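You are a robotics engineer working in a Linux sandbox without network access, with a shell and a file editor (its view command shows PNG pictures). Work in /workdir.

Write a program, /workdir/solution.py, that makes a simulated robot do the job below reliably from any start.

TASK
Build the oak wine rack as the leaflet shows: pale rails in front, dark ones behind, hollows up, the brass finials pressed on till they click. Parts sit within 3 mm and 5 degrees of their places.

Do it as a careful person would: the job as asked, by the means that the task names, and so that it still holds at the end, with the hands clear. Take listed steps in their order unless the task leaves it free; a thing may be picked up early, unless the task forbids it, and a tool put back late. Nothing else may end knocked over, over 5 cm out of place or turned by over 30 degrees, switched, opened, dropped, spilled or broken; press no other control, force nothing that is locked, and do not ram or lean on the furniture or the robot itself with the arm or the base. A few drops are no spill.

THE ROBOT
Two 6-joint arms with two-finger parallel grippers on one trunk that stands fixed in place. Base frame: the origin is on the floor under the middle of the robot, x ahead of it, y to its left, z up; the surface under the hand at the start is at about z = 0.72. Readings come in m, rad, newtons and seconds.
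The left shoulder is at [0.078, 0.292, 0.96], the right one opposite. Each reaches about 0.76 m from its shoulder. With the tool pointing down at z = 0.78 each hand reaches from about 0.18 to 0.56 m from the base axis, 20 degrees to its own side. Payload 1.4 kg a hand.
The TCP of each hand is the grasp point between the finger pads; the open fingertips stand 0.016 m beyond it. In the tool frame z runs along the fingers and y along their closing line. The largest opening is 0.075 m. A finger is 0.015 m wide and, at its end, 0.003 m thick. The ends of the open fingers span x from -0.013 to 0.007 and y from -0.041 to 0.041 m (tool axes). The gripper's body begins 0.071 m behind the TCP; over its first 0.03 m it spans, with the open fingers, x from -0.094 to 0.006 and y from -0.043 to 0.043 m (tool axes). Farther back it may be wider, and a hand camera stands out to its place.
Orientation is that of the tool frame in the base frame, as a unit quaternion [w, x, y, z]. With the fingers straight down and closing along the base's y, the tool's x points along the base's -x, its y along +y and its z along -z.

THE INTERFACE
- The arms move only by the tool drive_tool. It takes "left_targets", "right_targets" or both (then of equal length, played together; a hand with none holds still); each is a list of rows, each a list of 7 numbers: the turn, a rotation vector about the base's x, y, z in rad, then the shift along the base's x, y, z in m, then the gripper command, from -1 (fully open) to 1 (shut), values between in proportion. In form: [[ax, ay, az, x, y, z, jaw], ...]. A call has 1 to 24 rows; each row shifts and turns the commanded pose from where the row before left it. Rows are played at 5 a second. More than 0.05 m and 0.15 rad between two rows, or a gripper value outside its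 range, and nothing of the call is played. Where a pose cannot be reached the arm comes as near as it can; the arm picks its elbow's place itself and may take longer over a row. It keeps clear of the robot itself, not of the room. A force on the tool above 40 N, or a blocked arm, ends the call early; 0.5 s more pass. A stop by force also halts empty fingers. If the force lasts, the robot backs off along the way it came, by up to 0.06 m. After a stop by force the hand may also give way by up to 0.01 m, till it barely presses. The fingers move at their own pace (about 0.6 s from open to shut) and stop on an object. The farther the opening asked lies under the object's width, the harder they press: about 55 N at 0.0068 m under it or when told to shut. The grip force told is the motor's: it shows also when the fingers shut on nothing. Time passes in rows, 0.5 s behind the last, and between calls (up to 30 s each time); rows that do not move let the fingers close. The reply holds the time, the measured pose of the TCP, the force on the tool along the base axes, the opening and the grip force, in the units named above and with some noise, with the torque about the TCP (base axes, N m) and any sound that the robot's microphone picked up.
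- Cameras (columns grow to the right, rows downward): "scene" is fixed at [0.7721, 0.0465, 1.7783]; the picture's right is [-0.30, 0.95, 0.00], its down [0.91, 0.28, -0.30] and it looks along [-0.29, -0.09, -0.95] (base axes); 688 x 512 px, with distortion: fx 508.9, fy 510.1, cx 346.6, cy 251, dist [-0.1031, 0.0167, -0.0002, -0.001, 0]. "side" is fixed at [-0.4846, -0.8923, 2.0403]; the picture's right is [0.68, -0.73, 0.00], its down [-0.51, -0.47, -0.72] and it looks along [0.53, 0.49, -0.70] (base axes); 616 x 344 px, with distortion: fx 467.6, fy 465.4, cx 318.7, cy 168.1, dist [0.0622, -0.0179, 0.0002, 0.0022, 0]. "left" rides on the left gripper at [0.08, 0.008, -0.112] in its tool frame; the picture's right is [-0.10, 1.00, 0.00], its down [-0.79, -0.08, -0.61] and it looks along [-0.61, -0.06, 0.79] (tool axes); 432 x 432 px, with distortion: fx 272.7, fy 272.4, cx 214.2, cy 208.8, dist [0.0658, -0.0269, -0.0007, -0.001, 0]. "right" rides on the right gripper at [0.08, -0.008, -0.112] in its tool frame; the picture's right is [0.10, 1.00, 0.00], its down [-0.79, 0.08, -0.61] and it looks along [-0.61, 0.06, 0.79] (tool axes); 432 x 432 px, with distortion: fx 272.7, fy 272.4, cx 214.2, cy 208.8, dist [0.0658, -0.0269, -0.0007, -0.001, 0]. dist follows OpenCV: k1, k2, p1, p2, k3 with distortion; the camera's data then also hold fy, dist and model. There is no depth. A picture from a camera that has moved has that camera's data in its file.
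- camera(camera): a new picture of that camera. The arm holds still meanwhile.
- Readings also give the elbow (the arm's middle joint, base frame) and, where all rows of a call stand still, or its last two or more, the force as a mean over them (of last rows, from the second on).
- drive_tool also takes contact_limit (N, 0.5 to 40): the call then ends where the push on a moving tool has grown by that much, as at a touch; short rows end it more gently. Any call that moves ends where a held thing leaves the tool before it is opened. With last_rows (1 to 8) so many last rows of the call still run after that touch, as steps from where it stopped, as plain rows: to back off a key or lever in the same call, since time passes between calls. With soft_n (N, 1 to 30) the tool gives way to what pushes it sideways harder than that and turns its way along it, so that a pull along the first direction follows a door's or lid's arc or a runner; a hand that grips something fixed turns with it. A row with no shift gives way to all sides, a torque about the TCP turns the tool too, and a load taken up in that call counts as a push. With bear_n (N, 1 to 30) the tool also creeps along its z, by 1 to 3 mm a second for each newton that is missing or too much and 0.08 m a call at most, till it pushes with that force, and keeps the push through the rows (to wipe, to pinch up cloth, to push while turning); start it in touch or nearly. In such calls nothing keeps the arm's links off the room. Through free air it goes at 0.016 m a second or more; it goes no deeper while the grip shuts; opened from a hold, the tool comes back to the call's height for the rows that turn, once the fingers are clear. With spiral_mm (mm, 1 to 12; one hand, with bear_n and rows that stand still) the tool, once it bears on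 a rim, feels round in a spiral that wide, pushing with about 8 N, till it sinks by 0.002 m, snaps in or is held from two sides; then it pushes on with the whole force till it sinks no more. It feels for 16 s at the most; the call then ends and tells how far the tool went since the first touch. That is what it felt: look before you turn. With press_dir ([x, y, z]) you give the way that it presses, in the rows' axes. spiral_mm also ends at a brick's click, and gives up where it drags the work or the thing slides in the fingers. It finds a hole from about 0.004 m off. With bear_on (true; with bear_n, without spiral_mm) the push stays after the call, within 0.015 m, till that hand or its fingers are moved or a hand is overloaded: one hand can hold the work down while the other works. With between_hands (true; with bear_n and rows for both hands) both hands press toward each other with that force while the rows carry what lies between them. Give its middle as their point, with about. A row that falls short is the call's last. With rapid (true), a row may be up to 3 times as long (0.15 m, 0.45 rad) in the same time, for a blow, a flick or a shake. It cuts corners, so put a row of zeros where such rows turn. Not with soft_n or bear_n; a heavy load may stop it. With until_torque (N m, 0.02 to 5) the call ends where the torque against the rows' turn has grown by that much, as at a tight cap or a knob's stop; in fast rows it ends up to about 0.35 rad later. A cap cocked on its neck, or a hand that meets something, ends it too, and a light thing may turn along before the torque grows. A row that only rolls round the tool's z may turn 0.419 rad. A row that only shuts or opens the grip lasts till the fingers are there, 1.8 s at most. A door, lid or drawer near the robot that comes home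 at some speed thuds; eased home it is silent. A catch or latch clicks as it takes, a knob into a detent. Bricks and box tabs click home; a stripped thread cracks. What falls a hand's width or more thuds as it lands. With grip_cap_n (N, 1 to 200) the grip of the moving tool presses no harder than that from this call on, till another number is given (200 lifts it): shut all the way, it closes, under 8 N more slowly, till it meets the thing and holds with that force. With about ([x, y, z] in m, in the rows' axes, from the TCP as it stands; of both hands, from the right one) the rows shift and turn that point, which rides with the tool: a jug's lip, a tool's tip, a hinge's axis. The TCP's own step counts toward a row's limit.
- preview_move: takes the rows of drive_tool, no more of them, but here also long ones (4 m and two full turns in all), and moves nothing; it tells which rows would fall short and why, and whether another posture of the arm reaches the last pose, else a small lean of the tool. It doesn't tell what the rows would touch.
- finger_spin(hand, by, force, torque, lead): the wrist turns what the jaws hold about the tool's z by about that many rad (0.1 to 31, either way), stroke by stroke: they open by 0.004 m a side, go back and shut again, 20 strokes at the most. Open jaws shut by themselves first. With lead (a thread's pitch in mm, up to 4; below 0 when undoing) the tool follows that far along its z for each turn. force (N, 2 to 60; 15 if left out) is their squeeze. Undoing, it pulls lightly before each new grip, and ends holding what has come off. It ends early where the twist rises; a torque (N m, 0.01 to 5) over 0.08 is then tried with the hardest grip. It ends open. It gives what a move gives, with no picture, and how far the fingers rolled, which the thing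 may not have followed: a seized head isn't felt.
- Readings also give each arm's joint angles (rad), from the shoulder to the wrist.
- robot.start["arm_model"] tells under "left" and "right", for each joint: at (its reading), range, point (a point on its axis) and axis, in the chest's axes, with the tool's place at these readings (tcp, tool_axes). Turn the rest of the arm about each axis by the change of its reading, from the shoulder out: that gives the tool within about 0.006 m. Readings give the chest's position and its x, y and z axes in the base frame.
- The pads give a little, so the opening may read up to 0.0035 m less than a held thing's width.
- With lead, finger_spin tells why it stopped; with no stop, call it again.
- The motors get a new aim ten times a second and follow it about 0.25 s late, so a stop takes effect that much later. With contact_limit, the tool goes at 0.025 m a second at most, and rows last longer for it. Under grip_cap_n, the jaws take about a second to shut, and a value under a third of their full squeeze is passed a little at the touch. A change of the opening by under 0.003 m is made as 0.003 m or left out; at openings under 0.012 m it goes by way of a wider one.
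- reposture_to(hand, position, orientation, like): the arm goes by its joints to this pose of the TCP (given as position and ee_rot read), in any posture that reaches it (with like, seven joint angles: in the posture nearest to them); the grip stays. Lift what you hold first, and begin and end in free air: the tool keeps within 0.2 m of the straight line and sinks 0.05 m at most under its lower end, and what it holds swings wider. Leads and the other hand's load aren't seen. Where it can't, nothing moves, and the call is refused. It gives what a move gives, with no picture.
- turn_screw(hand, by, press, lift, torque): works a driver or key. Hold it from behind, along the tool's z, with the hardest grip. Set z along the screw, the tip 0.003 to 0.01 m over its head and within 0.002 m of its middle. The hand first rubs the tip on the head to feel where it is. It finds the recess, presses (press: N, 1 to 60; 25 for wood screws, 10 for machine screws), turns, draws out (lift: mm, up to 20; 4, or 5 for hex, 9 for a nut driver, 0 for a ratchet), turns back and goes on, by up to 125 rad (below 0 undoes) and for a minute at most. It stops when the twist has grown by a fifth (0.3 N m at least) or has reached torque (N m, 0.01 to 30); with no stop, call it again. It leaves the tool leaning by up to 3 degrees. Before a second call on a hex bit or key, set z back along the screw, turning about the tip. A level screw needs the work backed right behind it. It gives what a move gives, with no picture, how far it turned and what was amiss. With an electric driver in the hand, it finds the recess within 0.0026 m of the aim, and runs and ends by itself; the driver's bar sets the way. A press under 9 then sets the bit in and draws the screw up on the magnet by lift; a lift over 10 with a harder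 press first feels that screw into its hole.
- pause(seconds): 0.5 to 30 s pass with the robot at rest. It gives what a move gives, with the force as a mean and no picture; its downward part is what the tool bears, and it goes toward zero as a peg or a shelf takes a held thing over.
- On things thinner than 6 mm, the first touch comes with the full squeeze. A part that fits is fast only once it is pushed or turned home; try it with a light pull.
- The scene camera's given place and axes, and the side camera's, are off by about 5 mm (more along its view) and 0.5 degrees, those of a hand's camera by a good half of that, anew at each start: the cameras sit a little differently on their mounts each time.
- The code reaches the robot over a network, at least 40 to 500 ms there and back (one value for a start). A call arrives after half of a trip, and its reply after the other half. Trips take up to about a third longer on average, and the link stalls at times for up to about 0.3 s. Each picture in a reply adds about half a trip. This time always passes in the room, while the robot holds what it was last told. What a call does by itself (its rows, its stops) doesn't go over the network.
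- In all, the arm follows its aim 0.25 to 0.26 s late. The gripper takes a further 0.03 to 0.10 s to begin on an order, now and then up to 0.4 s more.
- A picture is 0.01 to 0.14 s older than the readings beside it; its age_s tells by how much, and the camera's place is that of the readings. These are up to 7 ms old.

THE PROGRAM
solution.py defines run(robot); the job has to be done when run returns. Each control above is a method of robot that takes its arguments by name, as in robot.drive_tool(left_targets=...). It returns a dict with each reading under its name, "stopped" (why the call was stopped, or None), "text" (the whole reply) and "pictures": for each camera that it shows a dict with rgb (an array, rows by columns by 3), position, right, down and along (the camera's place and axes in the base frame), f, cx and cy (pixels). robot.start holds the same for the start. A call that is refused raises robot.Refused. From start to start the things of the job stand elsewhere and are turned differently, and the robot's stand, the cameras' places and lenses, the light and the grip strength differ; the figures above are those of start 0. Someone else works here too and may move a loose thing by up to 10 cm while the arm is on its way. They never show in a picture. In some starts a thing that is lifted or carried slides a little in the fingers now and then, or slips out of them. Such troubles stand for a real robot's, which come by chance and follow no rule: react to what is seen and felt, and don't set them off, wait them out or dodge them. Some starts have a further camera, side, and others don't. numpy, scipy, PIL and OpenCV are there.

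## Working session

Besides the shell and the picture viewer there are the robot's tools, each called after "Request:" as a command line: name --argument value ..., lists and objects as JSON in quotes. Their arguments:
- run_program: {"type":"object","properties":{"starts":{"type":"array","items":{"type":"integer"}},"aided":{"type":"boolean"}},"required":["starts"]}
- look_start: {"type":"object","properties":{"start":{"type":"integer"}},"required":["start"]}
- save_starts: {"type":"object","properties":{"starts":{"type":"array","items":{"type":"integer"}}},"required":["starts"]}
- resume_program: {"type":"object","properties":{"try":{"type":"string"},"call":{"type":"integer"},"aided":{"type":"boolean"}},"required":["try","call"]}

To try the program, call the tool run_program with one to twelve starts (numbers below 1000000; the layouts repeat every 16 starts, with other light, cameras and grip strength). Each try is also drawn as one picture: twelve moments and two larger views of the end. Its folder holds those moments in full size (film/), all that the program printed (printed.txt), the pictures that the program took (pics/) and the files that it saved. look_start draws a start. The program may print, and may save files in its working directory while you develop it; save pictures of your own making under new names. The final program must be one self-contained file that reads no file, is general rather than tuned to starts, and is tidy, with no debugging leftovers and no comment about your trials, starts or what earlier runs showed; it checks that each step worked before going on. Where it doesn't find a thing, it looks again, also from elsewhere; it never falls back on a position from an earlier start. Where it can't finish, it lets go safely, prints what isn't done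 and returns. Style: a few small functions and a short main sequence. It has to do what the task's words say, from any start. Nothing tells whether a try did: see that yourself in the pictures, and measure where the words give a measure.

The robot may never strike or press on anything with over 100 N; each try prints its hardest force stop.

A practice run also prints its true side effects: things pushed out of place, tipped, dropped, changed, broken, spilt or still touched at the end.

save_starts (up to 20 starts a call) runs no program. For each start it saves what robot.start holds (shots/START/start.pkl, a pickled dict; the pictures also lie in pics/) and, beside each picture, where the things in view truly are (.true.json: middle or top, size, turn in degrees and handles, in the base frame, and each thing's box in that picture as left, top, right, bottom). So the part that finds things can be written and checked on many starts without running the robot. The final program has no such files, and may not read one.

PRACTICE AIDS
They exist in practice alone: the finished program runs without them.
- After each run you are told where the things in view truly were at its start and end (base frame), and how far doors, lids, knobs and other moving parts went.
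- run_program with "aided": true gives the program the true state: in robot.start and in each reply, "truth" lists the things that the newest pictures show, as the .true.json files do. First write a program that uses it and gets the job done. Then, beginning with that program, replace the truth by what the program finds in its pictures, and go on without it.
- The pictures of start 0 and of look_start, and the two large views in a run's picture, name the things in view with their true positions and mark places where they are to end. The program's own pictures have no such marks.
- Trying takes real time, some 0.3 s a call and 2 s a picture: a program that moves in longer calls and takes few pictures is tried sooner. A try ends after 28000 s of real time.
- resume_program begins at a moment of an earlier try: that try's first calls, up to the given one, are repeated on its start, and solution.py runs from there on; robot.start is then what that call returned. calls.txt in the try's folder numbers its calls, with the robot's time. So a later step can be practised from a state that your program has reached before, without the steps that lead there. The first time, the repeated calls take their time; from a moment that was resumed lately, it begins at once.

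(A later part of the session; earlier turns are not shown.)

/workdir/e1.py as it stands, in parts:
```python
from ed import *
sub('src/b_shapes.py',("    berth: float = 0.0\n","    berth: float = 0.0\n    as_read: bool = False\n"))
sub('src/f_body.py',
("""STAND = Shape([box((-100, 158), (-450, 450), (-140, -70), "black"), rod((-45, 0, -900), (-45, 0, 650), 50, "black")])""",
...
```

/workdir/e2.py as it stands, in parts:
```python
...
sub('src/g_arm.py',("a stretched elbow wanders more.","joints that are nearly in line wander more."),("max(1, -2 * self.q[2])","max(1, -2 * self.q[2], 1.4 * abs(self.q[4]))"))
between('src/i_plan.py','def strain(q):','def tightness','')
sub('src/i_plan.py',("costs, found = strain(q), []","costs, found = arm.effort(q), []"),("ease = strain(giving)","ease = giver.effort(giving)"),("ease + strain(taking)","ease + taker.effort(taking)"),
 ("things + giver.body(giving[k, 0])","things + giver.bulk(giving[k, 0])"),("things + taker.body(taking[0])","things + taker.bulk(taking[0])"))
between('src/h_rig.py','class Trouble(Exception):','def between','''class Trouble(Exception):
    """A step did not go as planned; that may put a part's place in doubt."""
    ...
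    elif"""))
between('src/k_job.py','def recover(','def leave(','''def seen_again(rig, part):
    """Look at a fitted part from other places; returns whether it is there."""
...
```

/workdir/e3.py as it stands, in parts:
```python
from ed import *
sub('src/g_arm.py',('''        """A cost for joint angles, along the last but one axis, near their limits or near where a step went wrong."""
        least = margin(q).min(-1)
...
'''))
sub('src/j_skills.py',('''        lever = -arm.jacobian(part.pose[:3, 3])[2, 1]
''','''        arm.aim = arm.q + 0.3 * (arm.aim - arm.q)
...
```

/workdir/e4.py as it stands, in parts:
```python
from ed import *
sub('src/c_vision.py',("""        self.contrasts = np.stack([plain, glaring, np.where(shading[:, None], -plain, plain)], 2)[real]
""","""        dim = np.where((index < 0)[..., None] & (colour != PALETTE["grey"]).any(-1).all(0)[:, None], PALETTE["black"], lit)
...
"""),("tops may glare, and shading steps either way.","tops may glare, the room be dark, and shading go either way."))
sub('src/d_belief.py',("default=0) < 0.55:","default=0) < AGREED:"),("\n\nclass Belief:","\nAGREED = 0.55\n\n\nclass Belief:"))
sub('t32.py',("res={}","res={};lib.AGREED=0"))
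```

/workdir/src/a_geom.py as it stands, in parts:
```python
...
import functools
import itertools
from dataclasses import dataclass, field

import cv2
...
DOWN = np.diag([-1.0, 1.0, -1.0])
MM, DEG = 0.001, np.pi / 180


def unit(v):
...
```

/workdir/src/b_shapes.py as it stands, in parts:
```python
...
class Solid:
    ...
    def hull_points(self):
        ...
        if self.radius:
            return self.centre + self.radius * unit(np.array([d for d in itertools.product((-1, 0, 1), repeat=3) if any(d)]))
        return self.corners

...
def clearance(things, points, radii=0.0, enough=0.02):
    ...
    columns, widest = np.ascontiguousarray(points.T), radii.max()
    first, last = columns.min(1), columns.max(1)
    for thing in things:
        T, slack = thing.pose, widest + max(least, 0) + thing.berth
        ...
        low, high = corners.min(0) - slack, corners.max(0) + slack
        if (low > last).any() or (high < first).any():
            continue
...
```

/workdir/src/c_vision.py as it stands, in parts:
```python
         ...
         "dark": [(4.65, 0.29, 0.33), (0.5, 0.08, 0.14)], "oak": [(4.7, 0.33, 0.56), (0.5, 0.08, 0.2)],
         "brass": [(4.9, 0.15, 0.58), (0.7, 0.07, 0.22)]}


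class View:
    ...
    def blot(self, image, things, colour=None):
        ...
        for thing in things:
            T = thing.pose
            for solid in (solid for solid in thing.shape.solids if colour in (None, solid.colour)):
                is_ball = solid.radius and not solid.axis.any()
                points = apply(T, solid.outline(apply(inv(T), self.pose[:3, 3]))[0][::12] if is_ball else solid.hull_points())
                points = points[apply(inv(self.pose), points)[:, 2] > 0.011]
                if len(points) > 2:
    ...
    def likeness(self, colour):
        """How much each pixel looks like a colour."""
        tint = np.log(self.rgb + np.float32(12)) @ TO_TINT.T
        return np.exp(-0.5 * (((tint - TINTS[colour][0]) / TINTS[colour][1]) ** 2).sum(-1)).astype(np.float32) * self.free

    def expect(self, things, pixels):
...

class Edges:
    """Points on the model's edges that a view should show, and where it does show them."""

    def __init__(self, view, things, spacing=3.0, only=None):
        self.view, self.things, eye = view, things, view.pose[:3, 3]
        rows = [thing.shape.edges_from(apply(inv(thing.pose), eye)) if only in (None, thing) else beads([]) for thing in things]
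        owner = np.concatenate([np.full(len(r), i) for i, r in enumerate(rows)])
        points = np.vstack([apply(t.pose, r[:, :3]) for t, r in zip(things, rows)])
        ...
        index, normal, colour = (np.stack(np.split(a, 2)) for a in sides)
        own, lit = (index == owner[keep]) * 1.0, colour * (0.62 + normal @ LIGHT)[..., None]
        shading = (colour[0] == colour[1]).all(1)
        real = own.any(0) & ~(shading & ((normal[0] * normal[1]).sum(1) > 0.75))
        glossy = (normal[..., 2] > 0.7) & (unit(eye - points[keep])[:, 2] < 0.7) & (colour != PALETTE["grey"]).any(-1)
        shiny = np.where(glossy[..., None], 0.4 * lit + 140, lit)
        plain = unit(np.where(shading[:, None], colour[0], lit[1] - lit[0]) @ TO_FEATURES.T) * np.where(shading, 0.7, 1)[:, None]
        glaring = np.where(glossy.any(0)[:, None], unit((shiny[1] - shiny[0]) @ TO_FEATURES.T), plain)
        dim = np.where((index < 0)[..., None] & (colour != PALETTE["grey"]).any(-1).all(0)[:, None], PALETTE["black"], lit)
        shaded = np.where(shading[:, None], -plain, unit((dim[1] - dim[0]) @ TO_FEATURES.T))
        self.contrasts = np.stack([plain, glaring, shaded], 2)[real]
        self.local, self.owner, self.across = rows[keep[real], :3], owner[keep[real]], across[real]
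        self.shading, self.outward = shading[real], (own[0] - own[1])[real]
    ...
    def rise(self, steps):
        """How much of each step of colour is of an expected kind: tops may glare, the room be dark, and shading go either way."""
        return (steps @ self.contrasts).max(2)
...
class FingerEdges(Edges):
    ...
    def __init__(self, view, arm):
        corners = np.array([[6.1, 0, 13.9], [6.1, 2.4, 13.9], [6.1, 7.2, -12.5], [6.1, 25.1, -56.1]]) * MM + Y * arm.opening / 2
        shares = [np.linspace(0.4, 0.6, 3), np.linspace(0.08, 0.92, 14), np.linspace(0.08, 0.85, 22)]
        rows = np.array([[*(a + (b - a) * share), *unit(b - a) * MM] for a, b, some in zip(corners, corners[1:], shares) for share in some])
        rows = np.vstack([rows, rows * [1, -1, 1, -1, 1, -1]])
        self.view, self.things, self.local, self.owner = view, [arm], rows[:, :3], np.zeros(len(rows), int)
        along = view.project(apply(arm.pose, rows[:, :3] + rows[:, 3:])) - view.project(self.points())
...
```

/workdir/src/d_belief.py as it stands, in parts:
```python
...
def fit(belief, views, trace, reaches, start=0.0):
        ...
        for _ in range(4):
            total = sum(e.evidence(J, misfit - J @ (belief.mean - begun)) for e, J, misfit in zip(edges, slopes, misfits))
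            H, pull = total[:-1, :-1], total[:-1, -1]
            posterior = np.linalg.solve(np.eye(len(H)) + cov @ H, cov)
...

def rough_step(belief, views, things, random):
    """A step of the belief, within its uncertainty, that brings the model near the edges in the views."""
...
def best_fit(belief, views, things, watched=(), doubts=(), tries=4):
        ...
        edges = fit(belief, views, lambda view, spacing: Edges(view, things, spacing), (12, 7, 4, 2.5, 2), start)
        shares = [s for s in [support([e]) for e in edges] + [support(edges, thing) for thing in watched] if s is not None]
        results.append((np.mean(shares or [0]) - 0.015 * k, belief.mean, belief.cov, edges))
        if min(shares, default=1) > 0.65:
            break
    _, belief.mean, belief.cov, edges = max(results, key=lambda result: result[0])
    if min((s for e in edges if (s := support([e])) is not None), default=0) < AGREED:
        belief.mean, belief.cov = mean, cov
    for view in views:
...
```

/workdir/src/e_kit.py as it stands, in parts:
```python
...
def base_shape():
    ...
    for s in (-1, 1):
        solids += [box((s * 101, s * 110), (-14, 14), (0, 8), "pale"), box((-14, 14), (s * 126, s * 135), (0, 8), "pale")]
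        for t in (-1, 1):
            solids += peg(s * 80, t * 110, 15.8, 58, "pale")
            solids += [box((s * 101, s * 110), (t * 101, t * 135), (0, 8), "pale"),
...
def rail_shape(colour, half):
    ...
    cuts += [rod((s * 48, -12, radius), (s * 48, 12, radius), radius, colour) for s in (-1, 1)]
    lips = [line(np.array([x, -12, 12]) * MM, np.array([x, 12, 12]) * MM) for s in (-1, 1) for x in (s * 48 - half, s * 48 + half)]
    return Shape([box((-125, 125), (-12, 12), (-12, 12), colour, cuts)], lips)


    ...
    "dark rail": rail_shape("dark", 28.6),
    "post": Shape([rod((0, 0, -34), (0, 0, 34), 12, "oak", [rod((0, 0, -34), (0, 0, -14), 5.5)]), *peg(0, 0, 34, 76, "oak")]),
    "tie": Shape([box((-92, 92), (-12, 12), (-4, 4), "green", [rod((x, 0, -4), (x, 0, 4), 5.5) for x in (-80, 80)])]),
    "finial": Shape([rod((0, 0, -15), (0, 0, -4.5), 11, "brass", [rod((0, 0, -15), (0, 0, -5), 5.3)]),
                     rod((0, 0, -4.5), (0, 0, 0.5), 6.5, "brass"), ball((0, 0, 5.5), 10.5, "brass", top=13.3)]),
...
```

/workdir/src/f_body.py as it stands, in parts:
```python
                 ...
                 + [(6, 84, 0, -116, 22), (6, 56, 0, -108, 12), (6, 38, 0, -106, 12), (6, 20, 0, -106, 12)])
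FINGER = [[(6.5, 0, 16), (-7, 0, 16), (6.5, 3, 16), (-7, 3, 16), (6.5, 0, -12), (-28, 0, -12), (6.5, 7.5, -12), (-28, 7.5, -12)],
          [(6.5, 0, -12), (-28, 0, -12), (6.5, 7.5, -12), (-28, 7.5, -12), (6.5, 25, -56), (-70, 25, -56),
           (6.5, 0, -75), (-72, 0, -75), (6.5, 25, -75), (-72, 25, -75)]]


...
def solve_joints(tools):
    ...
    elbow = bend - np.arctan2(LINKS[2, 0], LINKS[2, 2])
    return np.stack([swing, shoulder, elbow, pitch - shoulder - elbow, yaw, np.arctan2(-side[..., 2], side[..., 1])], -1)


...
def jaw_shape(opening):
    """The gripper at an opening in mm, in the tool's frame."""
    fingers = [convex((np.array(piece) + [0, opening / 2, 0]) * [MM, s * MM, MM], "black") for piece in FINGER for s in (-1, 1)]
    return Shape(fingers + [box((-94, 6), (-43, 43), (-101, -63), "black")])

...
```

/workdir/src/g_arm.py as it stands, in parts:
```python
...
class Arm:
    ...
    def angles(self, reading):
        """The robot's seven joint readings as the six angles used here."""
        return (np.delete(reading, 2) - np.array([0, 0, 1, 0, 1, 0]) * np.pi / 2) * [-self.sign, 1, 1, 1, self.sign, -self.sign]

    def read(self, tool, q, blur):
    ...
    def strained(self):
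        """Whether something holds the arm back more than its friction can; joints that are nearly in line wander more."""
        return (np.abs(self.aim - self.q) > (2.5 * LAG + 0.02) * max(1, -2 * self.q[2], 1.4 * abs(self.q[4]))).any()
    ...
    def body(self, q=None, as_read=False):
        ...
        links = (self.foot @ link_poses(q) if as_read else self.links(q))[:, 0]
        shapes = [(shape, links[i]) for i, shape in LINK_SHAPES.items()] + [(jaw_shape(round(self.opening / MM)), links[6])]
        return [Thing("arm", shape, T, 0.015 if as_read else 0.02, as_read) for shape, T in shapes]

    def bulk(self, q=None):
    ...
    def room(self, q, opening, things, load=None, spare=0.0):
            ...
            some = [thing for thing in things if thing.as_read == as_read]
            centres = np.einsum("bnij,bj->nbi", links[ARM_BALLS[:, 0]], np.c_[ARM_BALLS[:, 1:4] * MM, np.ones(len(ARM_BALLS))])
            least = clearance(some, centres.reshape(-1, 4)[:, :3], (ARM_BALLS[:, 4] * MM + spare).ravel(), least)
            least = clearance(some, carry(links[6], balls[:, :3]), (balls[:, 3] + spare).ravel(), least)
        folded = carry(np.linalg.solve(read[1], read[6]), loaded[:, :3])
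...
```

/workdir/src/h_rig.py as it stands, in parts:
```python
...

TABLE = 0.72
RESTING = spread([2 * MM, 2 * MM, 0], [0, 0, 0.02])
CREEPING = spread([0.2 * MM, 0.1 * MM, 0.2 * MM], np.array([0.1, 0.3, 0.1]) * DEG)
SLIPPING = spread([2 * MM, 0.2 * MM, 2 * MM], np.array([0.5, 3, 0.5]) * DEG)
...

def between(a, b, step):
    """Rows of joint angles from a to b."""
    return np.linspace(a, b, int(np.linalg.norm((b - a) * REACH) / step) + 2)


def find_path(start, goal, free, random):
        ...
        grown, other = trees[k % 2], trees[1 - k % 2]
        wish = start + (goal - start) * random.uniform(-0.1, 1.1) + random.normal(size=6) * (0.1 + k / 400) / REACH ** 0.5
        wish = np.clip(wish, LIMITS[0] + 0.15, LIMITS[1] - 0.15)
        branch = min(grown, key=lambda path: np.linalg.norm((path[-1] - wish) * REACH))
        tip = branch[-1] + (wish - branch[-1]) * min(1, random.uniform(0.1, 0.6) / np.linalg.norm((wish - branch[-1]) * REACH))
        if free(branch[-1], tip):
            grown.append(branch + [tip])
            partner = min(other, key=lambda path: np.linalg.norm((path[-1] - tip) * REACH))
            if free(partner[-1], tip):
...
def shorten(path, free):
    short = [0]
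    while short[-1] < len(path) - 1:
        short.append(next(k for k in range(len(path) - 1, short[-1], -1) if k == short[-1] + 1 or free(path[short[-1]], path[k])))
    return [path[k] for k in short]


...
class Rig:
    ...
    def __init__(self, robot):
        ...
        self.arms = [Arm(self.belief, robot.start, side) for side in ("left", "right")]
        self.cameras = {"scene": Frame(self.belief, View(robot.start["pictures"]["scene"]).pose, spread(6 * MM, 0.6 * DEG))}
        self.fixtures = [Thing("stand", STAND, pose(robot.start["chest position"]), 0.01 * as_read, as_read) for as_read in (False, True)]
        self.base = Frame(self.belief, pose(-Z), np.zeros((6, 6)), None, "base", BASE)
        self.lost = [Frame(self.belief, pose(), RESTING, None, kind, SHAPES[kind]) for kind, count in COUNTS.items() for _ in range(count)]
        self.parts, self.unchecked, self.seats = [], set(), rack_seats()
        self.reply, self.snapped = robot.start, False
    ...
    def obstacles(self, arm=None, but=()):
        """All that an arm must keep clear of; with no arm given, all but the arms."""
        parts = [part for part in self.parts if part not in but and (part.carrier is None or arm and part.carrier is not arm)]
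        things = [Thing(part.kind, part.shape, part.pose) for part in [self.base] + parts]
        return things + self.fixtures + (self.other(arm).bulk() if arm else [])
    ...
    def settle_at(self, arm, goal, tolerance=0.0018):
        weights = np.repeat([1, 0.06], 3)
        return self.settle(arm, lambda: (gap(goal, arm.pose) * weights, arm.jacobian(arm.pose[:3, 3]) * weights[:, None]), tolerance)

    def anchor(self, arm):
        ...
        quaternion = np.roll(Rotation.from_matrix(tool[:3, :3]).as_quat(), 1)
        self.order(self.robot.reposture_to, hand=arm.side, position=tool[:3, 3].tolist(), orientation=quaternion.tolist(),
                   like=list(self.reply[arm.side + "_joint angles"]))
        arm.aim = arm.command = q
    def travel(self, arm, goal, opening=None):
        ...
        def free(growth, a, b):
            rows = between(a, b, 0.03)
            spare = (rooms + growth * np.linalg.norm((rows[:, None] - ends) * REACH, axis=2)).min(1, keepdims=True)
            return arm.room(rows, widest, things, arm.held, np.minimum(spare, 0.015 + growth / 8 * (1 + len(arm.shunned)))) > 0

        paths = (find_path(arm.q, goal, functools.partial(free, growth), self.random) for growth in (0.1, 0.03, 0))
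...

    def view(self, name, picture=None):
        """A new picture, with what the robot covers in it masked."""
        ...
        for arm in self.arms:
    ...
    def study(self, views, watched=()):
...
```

```bash
cd /workdir && rm -rf src_old && cp -r src src_old && python3 - <<'E'
from ed import *
sub('src/b_shapes.py',('''            return self.centre + self.radius * unit(np.array([d for d in itertools.product((-1, 0, 1), repeat=3) if any(d)]))
''','''            directions = [d for d in itertools.product((-1, 0, 1), repeat=3) if any(d)]
            return self.centre + self.radius * unit(np.array(directions))
'''))
sub('src/c_vision.py',('''                points = apply(T, solid.outline(apply(inv(T), self.pose[:3, 3]))[0][::12] if is_ball else solid.hull_points())
''','''                points = apply(T, solid.outline(eye)[0][::12] if is_ball else solid.hull_points())
'''),('''            T = thing.pose
            for solid in (solid for''','''            T = thing.pose
            eye = apply(inv(T), self.pose[:3, 3])
            for solid in (solid for'''),
('''        tint = np.log(self.rgb + np.float32(12)) @ TO_TINT.T
        return np.exp(-0.5 * (((tint - TINTS[colour][0]) / TINTS[colour][1]) ** 2).sum(-1)).astype(np.float32) * self.free
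''','''        tint, (usual, deviation) = np.log(self.rgb + np.float32(12)) @ TO_TINT.T, TINTS[colour]
        return np.exp(-0.5 * (((tint - usual) / deviation) ** 2).sum(-1)).astype(np.float32) * self.free
'''),
('''        rows = [thing.shape.edges_from(apply(inv(thing.pose), eye)) if only in (None, thing) else beads([]) for thing in things]
''','''        rows = [t.shape.edges_from(apply(inv(t.pose), eye)) if only in (None, t) else beads([]) for t in things]
'''),
('''        own, lit = (index == owner[keep]) * 1.0, colour * (0.62 + normal @ LIGHT)[..., None]
        shading = (colour[0] == colour[1]).all(1)
''','''        own, shading = (index == owner[keep]) * 1.0, (colour[0] == colour[1]).all(1)
'''),
('''        glossy = (normal[..., 2] > 0.7) & (unit(eye - points[keep])[:, 2] < 0.7) & (colour != PALETTE["grey"]).any(-1)
        shiny = np.where(glossy[..., None], 0.4 * lit + 140, lit)
        plain = unit(np.where(shading[:, None], colour[0], lit[1] - lit[0]) @ TO_FEATURES.T) * np.where(shading, 0.7, 1)[:, None]
        glaring = np.where(glossy.any(0)[:, None], unit((shiny[1] - shiny[0]) @ TO_FEATURES.T), plain)
        dim = np.where((index < 0)[..., None] & (colour != PALETTE["grey"]).any(-1).all(0)[:, None], PALETTE["black"], lit)
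        shaded = np.where(shading[:, None], -plain, unit((dim[1] - dim[0]) @ TO_FEATURES.T))
        self.contrasts = np.stack([plain, glaring, shaded], 2)[real]
''','''        self.contrasts = contrasts(colour, normal, index < 0, unit(eye - points[keep]))[real]
'''),
('''class Edges:
''','''def contrasts(colour, normal, backdrop, to_eye):
    """The steps of colour to expect between the two sides of edges: as they are, with glaring tops, and in the dark."""
    lit, off_mat = colour * (0.62 + normal @ LIGHT)[..., None], (colour != PALETTE["grey"]).any(-1)
    shading = (colour[0] == colour[1]).all(1, keepdims=True)
    glossy = (normal[..., 2] > 0.7) & (to_eye[:, 2] < 0.7) & off_mat
    shiny = np.where(glossy[..., None], 0.4 * lit + 140, lit)
    dim = np.where((backdrop & off_mat.all(0))[..., None], PALETTE["black"], lit)
    plain = unit(np.where(shading, colour[0], lit[1] - lit[0]) @ TO_FEATURES.T) * np.where(shading, 0.7, 1)
    glaring = np.where(glossy.any(0)[:, None], unit((shiny[1] - shiny[0]) @ TO_FEATURES.T), plain)
    shaded = np.where(shading, -plain, unit((dim[1] - dim[0]) @ TO_FEATURES.T))
    return np.stack([plain, glaring, shaded], 2)


class Edges:
'''),
('''"""How much of each step of colour is of an expected kind: tops may glare, the room be dark, and shading go either way."""''','''"""How much of each step of colour is of an expected kind."""'''),
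('''        corners = np.array([[6.1, 0, 13.9], [6.1, 2.4, 13.9], [6.1, 7.2, -12.5], [6.1, 25.1, -56.1]]) * MM + Y * arm.opening / 2
''','''        corners = FINGER_RIM + Y * arm.opening / 2
'''),
('''        rows = np.array([[*(a + (b - a) * share), *unit(b - a) * MM] for a, b, some in zip(corners, corners[1:], shares) for share in some])
''','''        rows = np.array([[*(a + (b - a) * share), *unit(b - a) * MM]
                         for a, b, some in zip(corners, corners[1:], shares) for share in some])
'''),
('''         "brass": [(4.9, 0.15, 0.58), (0.7, 0.07, 0.22)]}
''','''         "brass": [(4.9, 0.15, 0.58), (0.7, 0.07, 0.22)]}
FINGER_RIM = np.array([[6.1, 0, 13.9], [6.1, 2.4, 13.9], [6.1, 7.2, -12.5], [6.1, 25.1, -56.1]]) * MM
'''))
sub('src/d_belief.py',('''            total = sum(e.evidence(J, misfit - J @ (belief.mean - begun)) for e, J, misfit in zip(edges, slopes, misfits))
''','''            moved = belief.mean - begun
            total = sum(e.evidence(J, misfit - J @ moved) for e, J, misfit in zip(edges, slopes, misfits))
'''),
('''        shares = [s for s in [support([e]) for e in edges] + [support(edges, thing) for thing in watched] if s is not None]
''','''        shares = supports(edges, watched)
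'''),
('''    if min((s for e in edges if (s := support([e])) is not None), default=0) < AGREED:
''','''    if min(supports(edges), default=0) < AGREED:
'''),
('''def rough_step(''','''def supports(edges, things=()):
    """The support of each view and each of these things, as far as it can be told."""
    shares = [support([e]) for e in edges] + [support(edges, thing) for thing in things]
    return [share for share in shares if share is not None]


def rough_step('''))
sub('src/e_kit.py',('''        solids += [box((s * 101, s * 110), (-14, 14), (0, 8), "pale"), box((-14, 14), (s * 126, s * 135), (0, 8), "pale")]
''','''        solids += [box((s * 101, s * 110), (-14, 14), (0, 8), "pale"),
                   box((-14, 14), (s * 126, s * 135), (0, 8), "pale")]
'''),
('''    lips = [line(np.array([x, -12, 12]) * MM, np.array([x, 12, 12]) * MM) for s in (-1, 1) for x in (s * 48 - half, s * 48 + half)]
''','''    lips = [line(np.array([x, -12, 12]) * MM, np.array([x, 12, 12]) * MM)
            for s in (-1, 1) for x in (s * 48 - half, s * 48 + half)]
'''),
('''    "post": Shape([rod((0, 0, -34), (0, 0, 34), 12, "oak", [rod((0, 0, -34), (0, 0, -14), 5.5)]), *peg(0, 0, 34, 76, "oak")]),
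''','''    "post": Shape([rod((0, 0, -34), (0, 0, 34), 12, "oak", [rod((0, 0, -34), (0, 0, -14), 5.5)]),
                   *peg(0, 0, 34, 76, "oak")]),
'''))
sub('src/f_body.py',('''FINGER = [[(6.5, 0, 16), (-7, 0, 16), (6.5, 3, 16), (-7, 3, 16), (6.5, 0, -12), (-28, 0, -12), (6.5, 7.5, -12), (-28, 7.5, -12)],
          [(6.5, 0, -12), (-28, 0, -12), (6.5, 7.5, -12), (-28, 7.5, -12), (6.5, 25, -56), (-70, 25, -56),
           (6.5, 0, -75), (-72, 0, -75), (6.5, 25, -75), (-72, 25, -75)]]
''','''KNUCKLE = [(6.5, 0, -12), (-28, 0, -12), (6.5, 7.5, -12), (-28, 7.5, -12)]
FINGER = [[(6.5, 0, 16), (-7, 0, 16), (6.5, 3, 16), (-7, 3, 16), *KNUCKLE],
          [*KNUCKLE, (6.5, 25, -56), (-70, 25, -56), (6.5, 0, -75), (-72, 0, -75), (6.5, 25, -75), (-72, 25, -75)]]
'''),
('''    return np.stack([swing, shoulder, elbow, pitch - shoulder - elbow, yaw, np.arctan2(-side[..., 2], side[..., 1])], -1)
''','''    roll = np.arctan2(-side[..., 2], side[..., 1])
    return np.stack([swing, shoulder, elbow, pitch - shoulder - elbow, yaw, roll], -1)
'''),
('''    fingers = [convex((np.array(piece) + [0, opening / 2, 0]) * [MM, s * MM, MM], "black") for piece in FINGER for s in (-1, 1)]
''','''    fingers = [convex((piece + Y * opening / 2) * [MM, s * MM, MM], "black") for piece in FINGER for s in (-1, 1)]
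'''))
sub('src/g_arm.py',('''        return (np.delete(reading, 2) - np.array([0, 0, 1, 0, 1, 0]) * np.pi / 2) * [-self.sign, 1, 1, 1, self.sign, -self.sign]
''','''        signs = [-self.sign, 1, 1, 1, self.sign, -self.sign]
        return (np.delete(reading, 2) - np.array([0, 0, 1, 0, 1, 0]) * np.pi / 2) * signs
'''),
('''"""Whether something holds the arm back more than its friction can; joints that are nearly in line wander more."""''','''"""Whether something holds the arm back more than its friction can; joints nearly in line wander more."""'''),
('''        shapes = [(shape, links[i]) for i, shape in LINK_SHAPES.items()] + [(jaw_shape(round(self.opening / MM)), links[6])]
        return [Thing("arm", shape, T, 0.015 if as_read else 0.02, as_read) for shape, T in shapes]
''','''        shapes = [*LINK_SHAPES.items(), (6, jaw_shape(round(self.opening / MM)))]
        return [Thing("arm", shape, links[i], 0.015 if as_read else 0.02, as_read) for i, shape in shapes]
'''),
('''            centres = np.einsum("bnij,bj->nbi", links[ARM_BALLS[:, 0]], np.c_[ARM_BALLS[:, 1:4] * MM, np.ones(len(ARM_BALLS))])
            least = clearance(some, centres.reshape(-1, 4)[:, :3], (ARM_BALLS[:, 4] * MM + spare).ravel(), least)
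''','''            least = clearance(some, arm_centres(links), (ARM_BALLS[:, 4] * MM + spare).ravel(), least)
'''))
open('src/f_body.py','a').write('''

def arm_centres(links):
    """The centres of the balls that outline the arm, for each row of link poses, in one list."""
    centres = np.c_[ARM_BALLS[:, 1:4] * MM, np.ones(len(ARM_BALLS))]
    return np.einsum("bnij,bj->nbi", links[ARM_BALLS[:, 0]], centres).reshape(-1, 4)[:, :3]
''')
sub('src/h_rig.py',('''        wish = start + (goal - start) * random.uniform(-0.1, 1.1) + random.normal(size=6) * (0.1 + k / 400) / REACH ** 0.5
        wish = np.clip(wish, LIMITS[0] + 0.15, LIMITS[1] - 0.15)
        branch = min(grown, key=lambda path: np.linalg.norm((path[-1] - wish) * REACH))
        tip = branch[-1] + (wish - branch[-1]) * min(1, random.uniform(0.1, 0.6) / np.linalg.norm((wish - branch[-1]) * REACH))
''','''        wish = start + (goal - start) * random.uniform(-0.1, 1.1)
        wish += random.normal(size=6) * (0.1 + k / 400) / REACH ** 0.5
        wish = np.clip(wish, LIMITS[0] + 0.15, LIMITS[1] - 0.15)
        branch = min(grown, key=lambda path: apart(path[-1], wish))
        tip = branch[-1] + (wish - branch[-1]) * min(1, random.uniform(0.1, 0.6) / apart(branch[-1], wish))
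'''),
('''key=lambda path: np.linalg.norm((path[-1] - tip) * REACH))''','''key=lambda path: apart(path[-1], tip))'''),
('''def between(a, b, step):
    """Rows of joint angles from a to b."""
    return np.linspace(a, b, int(np.linalg.norm((b - a) * REACH) / step) + 2)
''','''def apart(a, b):
    """The distance between joint angles, each weighted by how much of the arm it moves."""
    return np.linalg.norm((a - b) * REACH, axis=-1)


def between(a, b, step):
    """Rows of joint angles from a to b."""
    return np.linspace(a, b, int(apart(a, b) / step) + 2)
'''),
('''    short = [0]
    while short[-1] < len(path) - 1:
        short.append(next(k for k in range(len(path) - 1, short[-1], -1) if k == short[-1] + 1 or free(path[short[-1]], path[k])))
    return [path[k] for k in short]
''','''    """The path without the waypoints that can be skipped."""
    if len(path) < 3:
        return path
    onward = next((k for k in range(len(path) - 1, 1, -1) if free(path[0], path[k])), 1)
    return [path[0]] + shorten(path[onward:], free)
'''),
('''        self.cameras = {"scene": Frame(self.belief, View(robot.start["pictures"]["scene"]).pose, spread(6 * MM, 0.6 * DEG))}
        self.fixtures = [Thing("stand", STAND, pose(robot.start["chest position"]), 0.01 * as_read, as_read) for as_read in (False, True)]
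''','''        self.overhead = Frame(self.belief, View(robot.start["pictures"]["scene"]).pose, spread(6 * MM, 0.6 * DEG))
        chest = pose(robot.start["chest position"])
        self.fixtures = [Thing("stand", STAND, chest), Thing("stand", STAND, chest, berth=0.01, as_read=True)]
'''),
('''SHAPES[kind]) for kind, count in COUNTS.items() for _ in range(count)]''','''SHAPES[kind])
                     for kind, count in COUNTS.items() for _ in range(count)]'''),
('''        parts = [part for part in self.parts if part not in but and (part.carrier is None or arm and part.carrier is not arm)]
''','''        carriers = (None, self.other(arm)) if arm else (None,)
        parts = [part for part in self.parts if part not in but and part.carrier in carriers]
'''),
('''        return self.settle(arm, lambda: (gap(goal, arm.pose) * weights, arm.jacobian(arm.pose[:3, 3]) * weights[:, None]), tolerance)
''','''
        def errors():
            return gap(goal, arm.pose) * weights, arm.jacobian(arm.pose[:3, 3]) * weights[:, None]

        return self.settle(arm, errors, tolerance)
'''),
('''position=tool[:3, 3].tolist(), orientation=quaternion.tolist(),
                   like=''','''position=tool[:3, 3].tolist(),
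                   orientation=quaternion.tolist(), like='''),
('''            spare = (rooms + growth * np.linalg.norm((rows[:, None] - ends) * REACH, axis=2)).min(1, keepdims=True)
            return arm.room(rows, widest, things, arm.held, np.minimum(spare, 0.015 + growth / 8 * (1 + len(arm.shunned)))) > 0
''','''            spare = (rooms + growth * apart(rows[:, None], ends)).min(1, keepdims=True)
            ample = 0.015 + growth / 8 * (1 + len(arm.shunned))
            return arm.room(rows, widest, things, arm.held, np.minimum(spare, ample)) > 0
'''),
('''["pictures"][name], self.cameras.get(name))''','''["pictures"][name], self.overhead)'''),
('''    def view(self, name, picture=None):''','''    def view(self, name):'''),
('''View(picture or self.robot.camera''','''View(self.robot.camera'''),
('''        doubts = [(arm.drift, np.diag(DRIFT ** 2)) for arm in self.arms if any(view.camera is arm.camera for view in views)]
''','''        cameras = [view.camera for view in views]
        doubts = [(arm.drift, np.diag(DRIFT ** 2)) for arm in self.arms if arm.camera in cameras]
'''))
sub('src/h_search.py',('''    cells = np.stack(np.meshgrid(np.arange(-0.4, 0.4, CELL), np.arange(-0.65, 0.65, CELL), [0], indexing="ij"), -1)[:, :, 0] + around
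''','''    cells = GRID + around
'''),
('''CELL = 3 * MM
''','''CELL = 3 * MM
GRID = np.moveaxis(np.mgrid[-0.4:0.4:CELL, -0.65:0.65:CELL, 0:1][..., 0], 0, -1)
'''),
('''        image = view.sample(likeness, pixels.reshape(*cells.shape[:2], 2)) * view.shows(pixels, 0).reshape(cells.shape[:2])
''','''        image = view.sample(likeness, pixels.reshape(*cells.shape[:2], 2))
        image *= view.shows(pixels, 0).reshape(image.shape)
'''),
('''    for _, T in scan(view, view.likeness("green"), points, np.arange(-60, 61, 2) * DEG, (0.5, 0, TABLE + 0.018), 0.15)[:3]:
''','''    for _, T in scan(view, view.likeness("green"), points, np.arange(-60, 61, 2) * DEG, WORKPLACE, 0.15)[:3]:
'''),
('''    part.reset(T, spread([3 * MM, 3 * MM, 0.3 * MM], [0.003, 0.003, min(0.3, 4 * MM / np.abs(part.shape.bounds).max())]))
''','''    yaw = min(0.3, 4 * MM / np.abs(part.shape.bounds).max())
    part.reset(T, spread([3 * MM, 3 * MM, 0.3 * MM], [0.003, 0.003, yaw]))
'''),
('''    ways = [(0, way) for tilt, angles in RESTS[part.kind].items() for way in spun(ground @ at_rest(shape, tilt), angles)]
''','''    ways = [(0, way) for tilt, yaws in RESTS[part.kind].items() for way in spun(ground @ at_rest(shape, tilt), yaws)]
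'''))
sub('src/h_rig.py',('''TABLE = 0.72
''','''TABLE = 0.72
WORKPLACE = np.array([0.5, 0, TABLE + 18 * MM])
'''))
sub('src/i_plan.py',('''"""Grips that close along one line, turned about it in steps; the TCP is inset towards a face, or back from the point."""''','''"""Grips that close along one line, turned about it in steps; the TCP is inset towards a face, or set back."""'''),
('''        grips.append(Grip(pose(place * MM, np.array([np.cross(flip * closing, z), flip * closing, z]).T), width * MM, cost, pickable))
''','''        axes = np.array([np.cross(flip * closing, z), flip * closing, z]).T
        grips.append(Grip(pose(place * MM, axes), width * MM, cost, pickable))
'''),
('''((8, 0), (22, 0), (15, 10)) for grip in''','''((8, 0), (22, 0), (15, 10))
                for grip in'''),
('''((9.5, 0), (12, 0.3)) for grip in''','''((9.5, 0), (12, 0.3))
                for grip in'''),
('''    slant = unit(Y + Z)
    return ([grip for x in (0, 90) for grip in grips_about(Y, -Z, (x, 0, 0), 24, 9, cost=x / 200)
             + grips_about(Z, Y, (x, 0, 0), 24, 6, cost=x / 200 + 0.1)]
            + [grip for x in (-90, 0, 90)
               for grip in grips_about(slant, np.cross(slant, X), (x, 0, 0), 34, 5, cost=abs(x) / 200 + 0.1, pickable=False)])
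''','''    grips, slant = [], unit(Y + Z)
    for x in (0, 90):
        grips += grips_about(Y, -Z, (x, 0, 0), 24, 9, cost=x / 200)
        grips += grips_about(Z, Y, (x, 0, 0), 24, 6, cost=x / 200 + 0.1)
    for x in (-90, 0, 90):
        grips += grips_about(slant, np.cross(slant, X), (x, 0, 0), 34, 5, cost=abs(x) / 200 + 0.1, pickable=False)
    return grips
'''),
('''    stages = np.stack([tools, backed(tools, 0.02), backed(tools, 0.045), raised(tools, rise / 2), raised(tools, rise)], 2)
''','''    stages = [tools, backed(tools, 0.02), backed(tools, 0.045), raised(tools, rise / 2), raised(tools, rise)]
    stages = np.stack(stages, 2)
'''),
('''offer.cost + offer.grip.cost) for offer in offers if offer.arm is taker''','''offer.cost + offer.grip.cost)
             for offer in offers if offer.arm is taker'''))
sub('src/j_skills.py',('''    return seats + [Seat("tie", [k, k + 2], 2, 18 * MM) for k in (0, 1)] + [Seat("finial", [k], 2, 10 * MM) for k in range(4)]
''','''    seats += [Seat("tie", [k, k + 2], 2, 18 * MM) for k in (0, 1)]
    return seats + [Seat("finial", [k], 2, 10 * MM) for k in range(4)]
'''),
('''    return pose(tips.mean(0) - up * (seat.depth + SHAPES[seat.kind].bounds[0, 2]), np.array([np.cross(across, up), across, up]).T)
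''','''    middle = tips.mean(0) - up * (seat.depth + SHAPES[seat.kind].bounds[0, 2])
    return pose(middle, np.array([np.cross(across, up), across, up]).T)
'''),
('''    part.reset(local, spread([0.8 * MM, 0.4 * MM, 0.8 * MM], (np.array([0.6, 1, 0.6]) if grip.pickable else 1.5) * DEG), arm)
''','''    askew = np.array([0.6, 1, 0.6]) if grip.pickable else 1.5
    part.reset(local, spread([0.8 * MM, 0.4 * MM, 0.8 * MM], askew * DEG), arm)
'''),
('''        seen = (np.abs(x) < 0.7 * z) & (y > -0.7 * z) & (y < 0.05 * z) & (cast(things, eye[:3, 3], rays)[0] > far - 0.02)
        knowledge += (seen / far ** 2)''','''        framed = (np.abs(x) < 0.7 * z) & (y > -0.7 * z) & (y < 0.05 * z)
        shown = framed & (cast(things, eye[:3, 3], rays)[0] > far - 0.02)
        knowledge += (shown / far ** 2)'''),
('''def watch(rig, arm, points, bodies, eyes=()):
    """Bring a free hand to where its camera adds most to the other eyes, clear of these bodies."""
    cameras = []
    for far, around, above, roll in itertools.product((0.22, 0.28, 0.35), range(0, 360, 15), (20, 35, 50, 65), (-70, -35, 0, 35, 70)):
        R = turn(Z * around * DEG) @ turn(Y * above * DEG) @ turn(X * roll * DEG) @ np.array([Y, Z, X]).T
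        cameras.append(pose(points.mean(0) - far * R[:, 2], R @ turn(-0.33 * X)))
    q = arm.joints_for(np.array(cameras) @ inv(arm.camera.local))
''','''def viewpoints(point):
    """Poses of a hand's camera that show a point above the fingers."""
    angles = itertools.product(range(0, 360, 15), (20, 35, 50, 65), (-70, -35, 0, 35, 70))
    sights = Rotation.from_euler("ZYX", list(angles), degrees=True).as_matrix() @ np.array([Y, Z, X]).T
    return np.array([pose(point - far * R[:, 2], R @ turn(-0.33 * X)) for far in (0.22, 0.28, 0.35) for R in sights])


def watch(rig, arm, points, bodies, eyes=()):
    """Bring a free hand to where its camera adds most to the other eyes, clear of these bodies."""
    cameras = viewpoints(points.mean(0))
    q = arm.joints_for(cameras @ inv(arm.camera.local))
'''),
('''0.01 * np.linalg.norm((q - arm.q) * REACH, axis=1)''','''0.01 * apart(q, arm.q)'''),
('''    ahead = [thing for T in (tool(hold.short), backed(tool(hold.short), 0.045)) for thing in arm.bulk(arm.joints_for(T))]
''','''    ahead = [thing for back in (0, 0.045) for thing in arm.bulk(arm.joints_for(backed(tool(hold.short), back)))]
'''))
sub('src/k_job.py',('''"table"), box((195''','''"table"),
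                      box((195'''),
('''        if part in rig.unchecked and view.shows(view.project(points)).mean() > 0.7 and np.linalg.norm(points.mean(0) - view.pose[:3, 3]) < 0.38:
''','''        near = np.linalg.norm(points.mean(0) - view.pose[:3, 3]) < 0.38
        if part in rig.unchecked and near and view.shows(view.project(points)).mean() > 0.7:
'''),
('''pose([0.5, 0, TABLE + 0.018])''','''pose(WORKPLACE)'''),
('''        looks = [take_stock(rig, arm.side)] + [survey(rig, (x, y * arm.sign, 0), arm) for x, y in ((-0.05, 0.05), (-0.15, 0.27), (0, 0.27))]
''','''        spots = [(x, y * arm.sign, 0) for x, y in ((-0.05, 0.05), (-0.15, 0.27), (0, 0.27))]
        looks = [take_stock(rig, arm.side)] + [survey(rig, spot, arm) for spot in spots]
'''),
('''    things = rig.obstacles(but=[part])
    return [hold for arm in rig.arms for hold in holds(arm, part.kind, [grip for grip in grips if grip.pickable], place, 0.04, things)]
''','''    things, grips = rig.obstacles(but=[part]), [grip for grip in grips if grip.pickable]
    return [hold for arm in rig.arms for hold in holds(arm, part.kind, grips, place, 0.04, things)]


def passable(rig, picks, offers):
    """The picks from which the part can be passed to an offered hold, with what that costs, the easiest first."""
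    distinct = {(hold.arm, hold.grip): (cost, part, hold) for cost, part, hold in reversed(picks)}
    for cost, part, hold in sorted(distinct.values(), key=first)[:30]:
        if meeting := find_meeting(rig, hold.arm, hold.grip, part.kind, offers, rig.obstacles(but=[part])):
            yield cost + meeting.cost, part, hold
'''),
('''        picks += [(hold.cost + 0.5 * crossing, part, hold) for hold in picks_at(rig, part, part.pose, grips_of(part.kind))]
''','''        ways = picks_at(rig, part, part.pose, grips_of(part.kind))
        picks += [(hold.cost + 0.5 * crossing, part, hold) for hold in ways]
'''),
('''    picks.sort(key=lambda pick: pick[0])
''','''    picks.sort(key=first)
'''),
('''    if min(plan[0] for plan in plans) > 2:
        distinct = {(hold.arm, hold.grip): (cost, part, hold) for cost, part, hold in reversed(picks)}
        passable = ((cost + meeting.cost, part, hold) for cost, part, hold in sorted(distinct.values(), key=lambda pick: pick[0])[:30]
                    if (meeting := find_meeting(rig, hold.arm, hold.grip, seat.kind, offers, rig.obstacles(but=[part]))))
        plans += itertools.islice(passable, 6)
    return min(plans, key=lambda plan: plan[0])[1:]
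''','''    if min(map(first, plans)) > 2:
        plans += itertools.islice(passable(rig, picks, offers), 6)
    return min(plans, key=first)[1:]
'''),
('''        meeting = None if own and own[0].cost < 1.5 else find_meeting(rig, arm, grip, seat.kind, offers, rig.obstacles())
''','''        easy = own and own[0].cost < 1.5
        meeting = None if easy else find_meeting(rig, arm, grip, seat.kind, offers, rig.obstacles())
'''),
('''            detours = [Hold(other, way, None, 0) for way in grips_of(seat.kind) if way.pickable and way.tool[2, 2] < -0.5]
''','''            from_above = [way for way in grips_of(seat.kind) if way.pickable and way.tool[2, 2] < -0.5]
            detours = [Hold(other, way, None, 0) for way in from_above]
'''),
('''    grid = itertools.product(np.arange(-0.19, 0.11, 0.02), np.arange(-0.34, 0.35, 0.02), range(0, 360, 45), RESTS[part.kind])
    for x, y, yaw, tilt in rig.random.permutation(list(grid)):
''','''    grid = np.arange(-0.19, 0.11, 0.02), np.arange(-0.34, 0.35, 0.02), range(0, 360, 45), RESTS[part.kind]
    for x, y, yaw, tilt in rig.random.permutation(list(itertools.product(*grid))):
'''),
('''    grip, wanted = Grip(inv(part.local), arm.grip.width, 0, arm.grip.pickable), list({offer.grip: 0 for offer in offers})
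    places = ((T, hold) for T in free_places(rig, part) for hold in holds(arm, part.kind, [grip], T, 0.04, things, (0, 0.005, 0.015, 0.03)))
    options = [(hold.cost - T[2, 2] + min((again.cost + through_cost(again, offers) for again in picks_at(rig, part, T, wanted)), default=9), T, hold)
               for T, hold in itertools.islice(places, 30)]
''','''    wanted, options = list(dict.fromkeys(offer.grip for offer in offers)), []
    places = ((T, hold) for T in free_places(rig, part)
              for hold in holds(arm, part.kind, [present_grip(arm)], T, 0.04, things, (0, 0.005, 0.015, 0.03)))
    for T, hold in itertools.islice(places, 30):
        onward = [again.cost + through_cost(again, offers) for again in picks_at(rig, part, T, wanted)]
        options.append((hold.cost - T[2, 2] + min(onward, default=9), T, hold))
'''),
('''    _, T, hold = min(options, key=lambda option: option[0])''','''    _, T, hold = min(options, key=first)'''),
('''        grip, other = Grip(inv(arm.held.local), arm.grip.width, 0, arm.grip.pickable), rig.other(arm)
''','''        grip, other = present_grip(arm), rig.other(arm)
'''),
('''def deliver(''','''def present_grip(arm):
    return Grip(inv(arm.held.local), arm.grip.width, 0, arm.grip.pickable)


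def deliver('''))
sub('src/a_geom.py',('''import itertools
''','''import itertools
import operator
'''),('''MM, DEG = 0.001, np.pi / 180
''','''MM, DEG = 0.001, np.pi / 180
first, cost_of = operator.itemgetter(0), operator.attrgetter("cost")
'''))
sub('src/i_plan.py',('''def cost_of(option):
    return option.cost


''',''),('''sorted(options, key=lambda option: option[0])''','''sorted(options, key=first)'''))
sub('src/j_skills.py',('''sorted(options, key=lambda option: option[0])''','''sorted(options, key=first)'''))
sub('src/d_belief.py',('''max(results, key=lambda result: result[0])''','''max(results, key=first)'''))
sub('src/b_shapes.py',('''    first, last = columns.min(1), columns.max(1)
''','''    lowest, highest = columns.min(1), columns.max(1)
'''),('''(low > last).any() or (high < first).any()''','''(low > highest).any() or (high < lowest).any()'''))
sub('src/h_search.py',('''sorted(found, key=lambda peak: -peak[0])''','''sorted(found, key=first, reverse=True)'''))
E
python3 build.py; awk 'length>120 {print FILENAME":"FNR":"$0}' src/*.py; grep -n 'first' src/*.py | grep -v '"""' | cut -c1-110; grep -n 'cameras\b' dev.py dry.py t13.py t32.py; cat v/dry_a.txt | cut -c1-300
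```

```text
src/a_geom.py:22:first, cost_of = operator.itemgetter(0), operator.attrgetter("cost")
src/d_belief.py:124:    _, belief.mean, belief.cov, edges = max(results, key=first)
src/h_search.py:33:    return sorted(found, key=first, reverse=True)
src/i_plan.py:153:    for cost, k, taking, take in sorted(options, key=first):
src/j_skills.py:242:    for _, arm, tool in sorted(options, key=first):
src/k_job.py:89:    for cost, part, hold in sorted(distinct.values(), key=first)[:30]:
src/k_job.py:103:    picks.sort(key=first)
src/k_job.py:105:    if min(map(first, plans)) > 2:
src/k_job.py:107:    return min(plans, key=first)[1:]
src/k_job.py:157:    _, T, hold = min(options, key=first)
== 2 [0.57 0.01 0.74]
0 dark rail [0, 1] 2 G r p[90  0  9] z[-0.8  0.  -0.6] y[-0. -1. -0.] c0.25 s0 3 2 G l p[ 0 -4  4] z[ 0.5  0.6 -0.6] y[0.  0.7 0.7] c0.83 s0 P c0.73 s30 J3 -0.32 2 cams2 9s
6 dark rail [0, 1] 4 G r p[90  0  9] z[-0.8  0.  -0.6] y[-0. -1. -0.] c0.26 s0 3 2 G l p[ 0 -4  4] z[ 0.5  0.6 -0.6] y[0.  0.7 0.7] c0.17 s0 P c0.07 s0 J3 -0.35 2 cams2 9s
12 dark rail [0, 1] 3 G r p[90  0  9] z[-0.8  0.  -0.6] y[-0. -1. -0.] c0.27 s0 5 2 G l p[ 0 -4  4] z[ 0.6  0.6 -0.6] y[0.  0.7 0.7] c0.19 s0 P c0.09 s0 J3 -0.47 3 cams2 5s
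16 finial [0] 2 3 G l p[8 0 5] z[-0.8  0.  -0.6] y[-0. -1. -0.] c0.42 s0 P c0.07 s0 J3 -0.53 4 cams2 press l give [  0  -7  -5 -13  -8   0] z[ 0.3 -0.9 -0.2] WEAK 2 8s
17 finial [1] 2 G r p[9 0 3] z[-0.9  0.  -0.4] y[-0. -1. -0.] c0.38 s0 P c0.18 s0 J3 -0.25 2 cams2 press r give [  0  -7  -5 -13  -7   0] z[ 0.8 -0.6 -0.2] WEAK 3 5s
== 13 [0.52 0.06 0.74]
0 dark rail [0, 1] 2 G l p[90  0  9] z[-0.8  0.  -0.6] y[-0. -1. -0.] c0.32 s0 3 2 G r p[ 0 -4  4] z[-0.5  0.6 -0.6] y[-0.  -0.7 -0.7] c0.82 s0 2 P c0.72 s30 J3 -0.28 2 cams2 11s
```

```bash
cd /workdir && cat > t36.py <<'E'
import sys,glob
from dev import *
from t14 import drives
for r in sys.argv[1:]:
    for d in drives(r):
        if 'push_down' in d['who'] or d['who'].startswith('press/'):
            L=link_poses(d['q0'])[:,0];g=jacobian(L,apply(L[6],fingertip(L[6])))[2]/STIFFNESS
            pk=np.abs(d['aims']-d['aim0']).max(0)
            if pk.max()>0.05: print(r[-2:],d['n'],d['side'][0],'q',d['q0'],'z',L[6,:3,2],'give',(g*1e3).round(),'peak',pk.round(2),'N %.0f'%(pk[3]/abs(g[3])))
E
python3 t36.py runs/021_start18 runs/021_start29 runs/021_start46; grep -h 'HEARD' runs/021_start18/log.txt runs/021_start29/log.txt| cut -c1-100
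```

```text
18 753 l q [-0.03  0.85 -0.56  0.22 -1.17  0.43] z [ 0.31 -0.93 -0.19] give [ -0.  -7.  -5. -12.  -8.  -0.] peak [0.   0.14 0.09 0.24 0.15 0.  ] N 20
18 795 r q [ 0.07  0.94 -0.74  0.33  1.2  -0.52] z [ 0.25  0.95 -0.18] give [  0.  -7.  -5. -12.   8.  -0.] peak [0.   0.14 0.09 0.22 0.16 0.01] N 18
18 802 r q [ 0.07  0.93 -0.72  0.31  1.19 -0.52] z [ 0.26  0.95 -0.18] give [  0.  -7.  -5. -12.   8.  -0.] peak [0.   0.18 0.12 0.29 0.21 0.01] N 24
18 841 l q [-0.38  0.52 -0.54  1.12 -0.01 -0.1 ] z [ 0.42 -0.18 -0.89] give [-0. -6. -4. -7. -1. -0.] peak [0.   0.11 0.07 0.13 0.   0.  ] N 19
18 847 l q [-0.39  0.53 -0.55  1.12 -0.01 -0.08] z [ 0.41 -0.18 -0.89] give [-0. -6. -4. -7. -1. -0.] peak [0.   0.14 0.1  0.17 0.   0.  ] N 25
18 891 r q [ 0.44  0.56 -0.6   1.13 -0.02  0.04] z [ 0.43  0.18 -0.88] give [ 0. -6. -4. -7. -0. -0.] peak [0.   0.11 0.07 0.13 0.01 0.  ] N 18
29 746 l q [-0.28  0.64 -0.67  0.83  0.09 -0.04] z [ 0.69 -0.1  -0.71] give [ -0.  -7.  -5. -14.   1.   0.] peak [0.   0.12 0.09 0.23 0.01 0.  ] N 16
29 790 r q [ 0.41  0.7  -0.66  0.69 -0.03  0.25] z [ 0.69  0.27 -0.67] give [  0.  -7.  -5. -16.   0.   1.] peak [0.   0.14 0.1  0.3  0.01 0.02] N 19
29 795 r q [ 0.42  0.71 -0.66  0.67 -0.02  0.25] z [ 0.69  0.29 -0.66] give [  0.  -7.  -5. -16.   1.   1.] peak [0.   0.18 0.13 0.4  0.01 0.02] N 25
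29 836 l q [-0.36  0.42 -0.43  1.23  0.03  0.03] z [ 0.33 -0.1  -0.94] give [-0. -5. -4. -4.  1.  0.] peak [0.   0.09 0.06 0.03 0.   0.  ] N 8
29 873 r q [ 0.59  0.49 -0.5   1.13 -0.08  0.18] z [ 0.4   0.18 -0.9 ] give [ 0. -5. -4. -7. -0.  0.] peak [0.   0.1  0.07 0.13 0.01 0.  ] N 19
46 660 l q [-0.41  0.56 -0.6   1.11  0.05 -0.02] z [ 0.46 -0.15 -0.88] give [-0. -6. -4. -8.  1.  0.] peak [0.   0.11 0.07 0.13 0.   0.  ] N 17
46 701 r q [ 0.43  0.59 -0.65  1.13 -0.01  0.06] z [ 0.44  0.19 -0.88] give [ 0. -6. -4. -8.  0.  0.] peak [0.   0.11 0.07 0.13 0.   0.  ] N 16
46 741 l q [-0.6   0.18 -0.11  1.22  0.04 -0.03] z [ 0.26 -0.13 -0.96] give [-0. -4. -3. -3.  1.  0.] peak [0.   0.07 0.06 0.03 0.   0.  ] N 12
46 746 l q [-0.59  0.18 -0.12  1.22  0.04 -0.03] z [ 0.26 -0.12 -0.96] give [-0. -4. -3. -2.  1.  0.] peak [0.   0.1  0.08 0.04 0.   0.  ] N 15
46 813 r q [ 0.64  0.21 -0.15  1.21  0.05 -0.08] z [ 0.2   0.21 -0.96] give [ 0. -4. -3. -3.  1.  0.] peak [0.   0.08 0.06 0.03 0.   0.  ] N 11
   HEARD drive_tool snap call 753 F [0.1, -0.5, -0.1] [1.0, -0.3, -0.2]
   HEARD drive_tool snap call 802 F [2.1, -0.4, 1.5] [3.1, -0.4, 1.0]
   HEARD drive_tool snap call 847 F [2.8, -0.7, 2.7] [0.7, 0.0, 0.4]
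   HEARD drive_tool snap call 891 F [1.0, -0.4, 0.2] [1.0, 2.2, 2.1]
   HEARD drive_tool snap call 746 F [0.9, 0.1, 0.3] [1.9, -0.3, -0.1]
   HEARD drive_tool snap call 795 F [0.8, 0.2, 0.0] [-3.3, -2.1, -1.4]
   HEARD drive_tool snap call 836 F [1.1, -0.5, 5.5] [1.2, 0.0, 0.6]
   HEARD drive_tool snap call 873 F [-0.3, 0.2, 0.3] [0.2, 0.3, 1.1]
```

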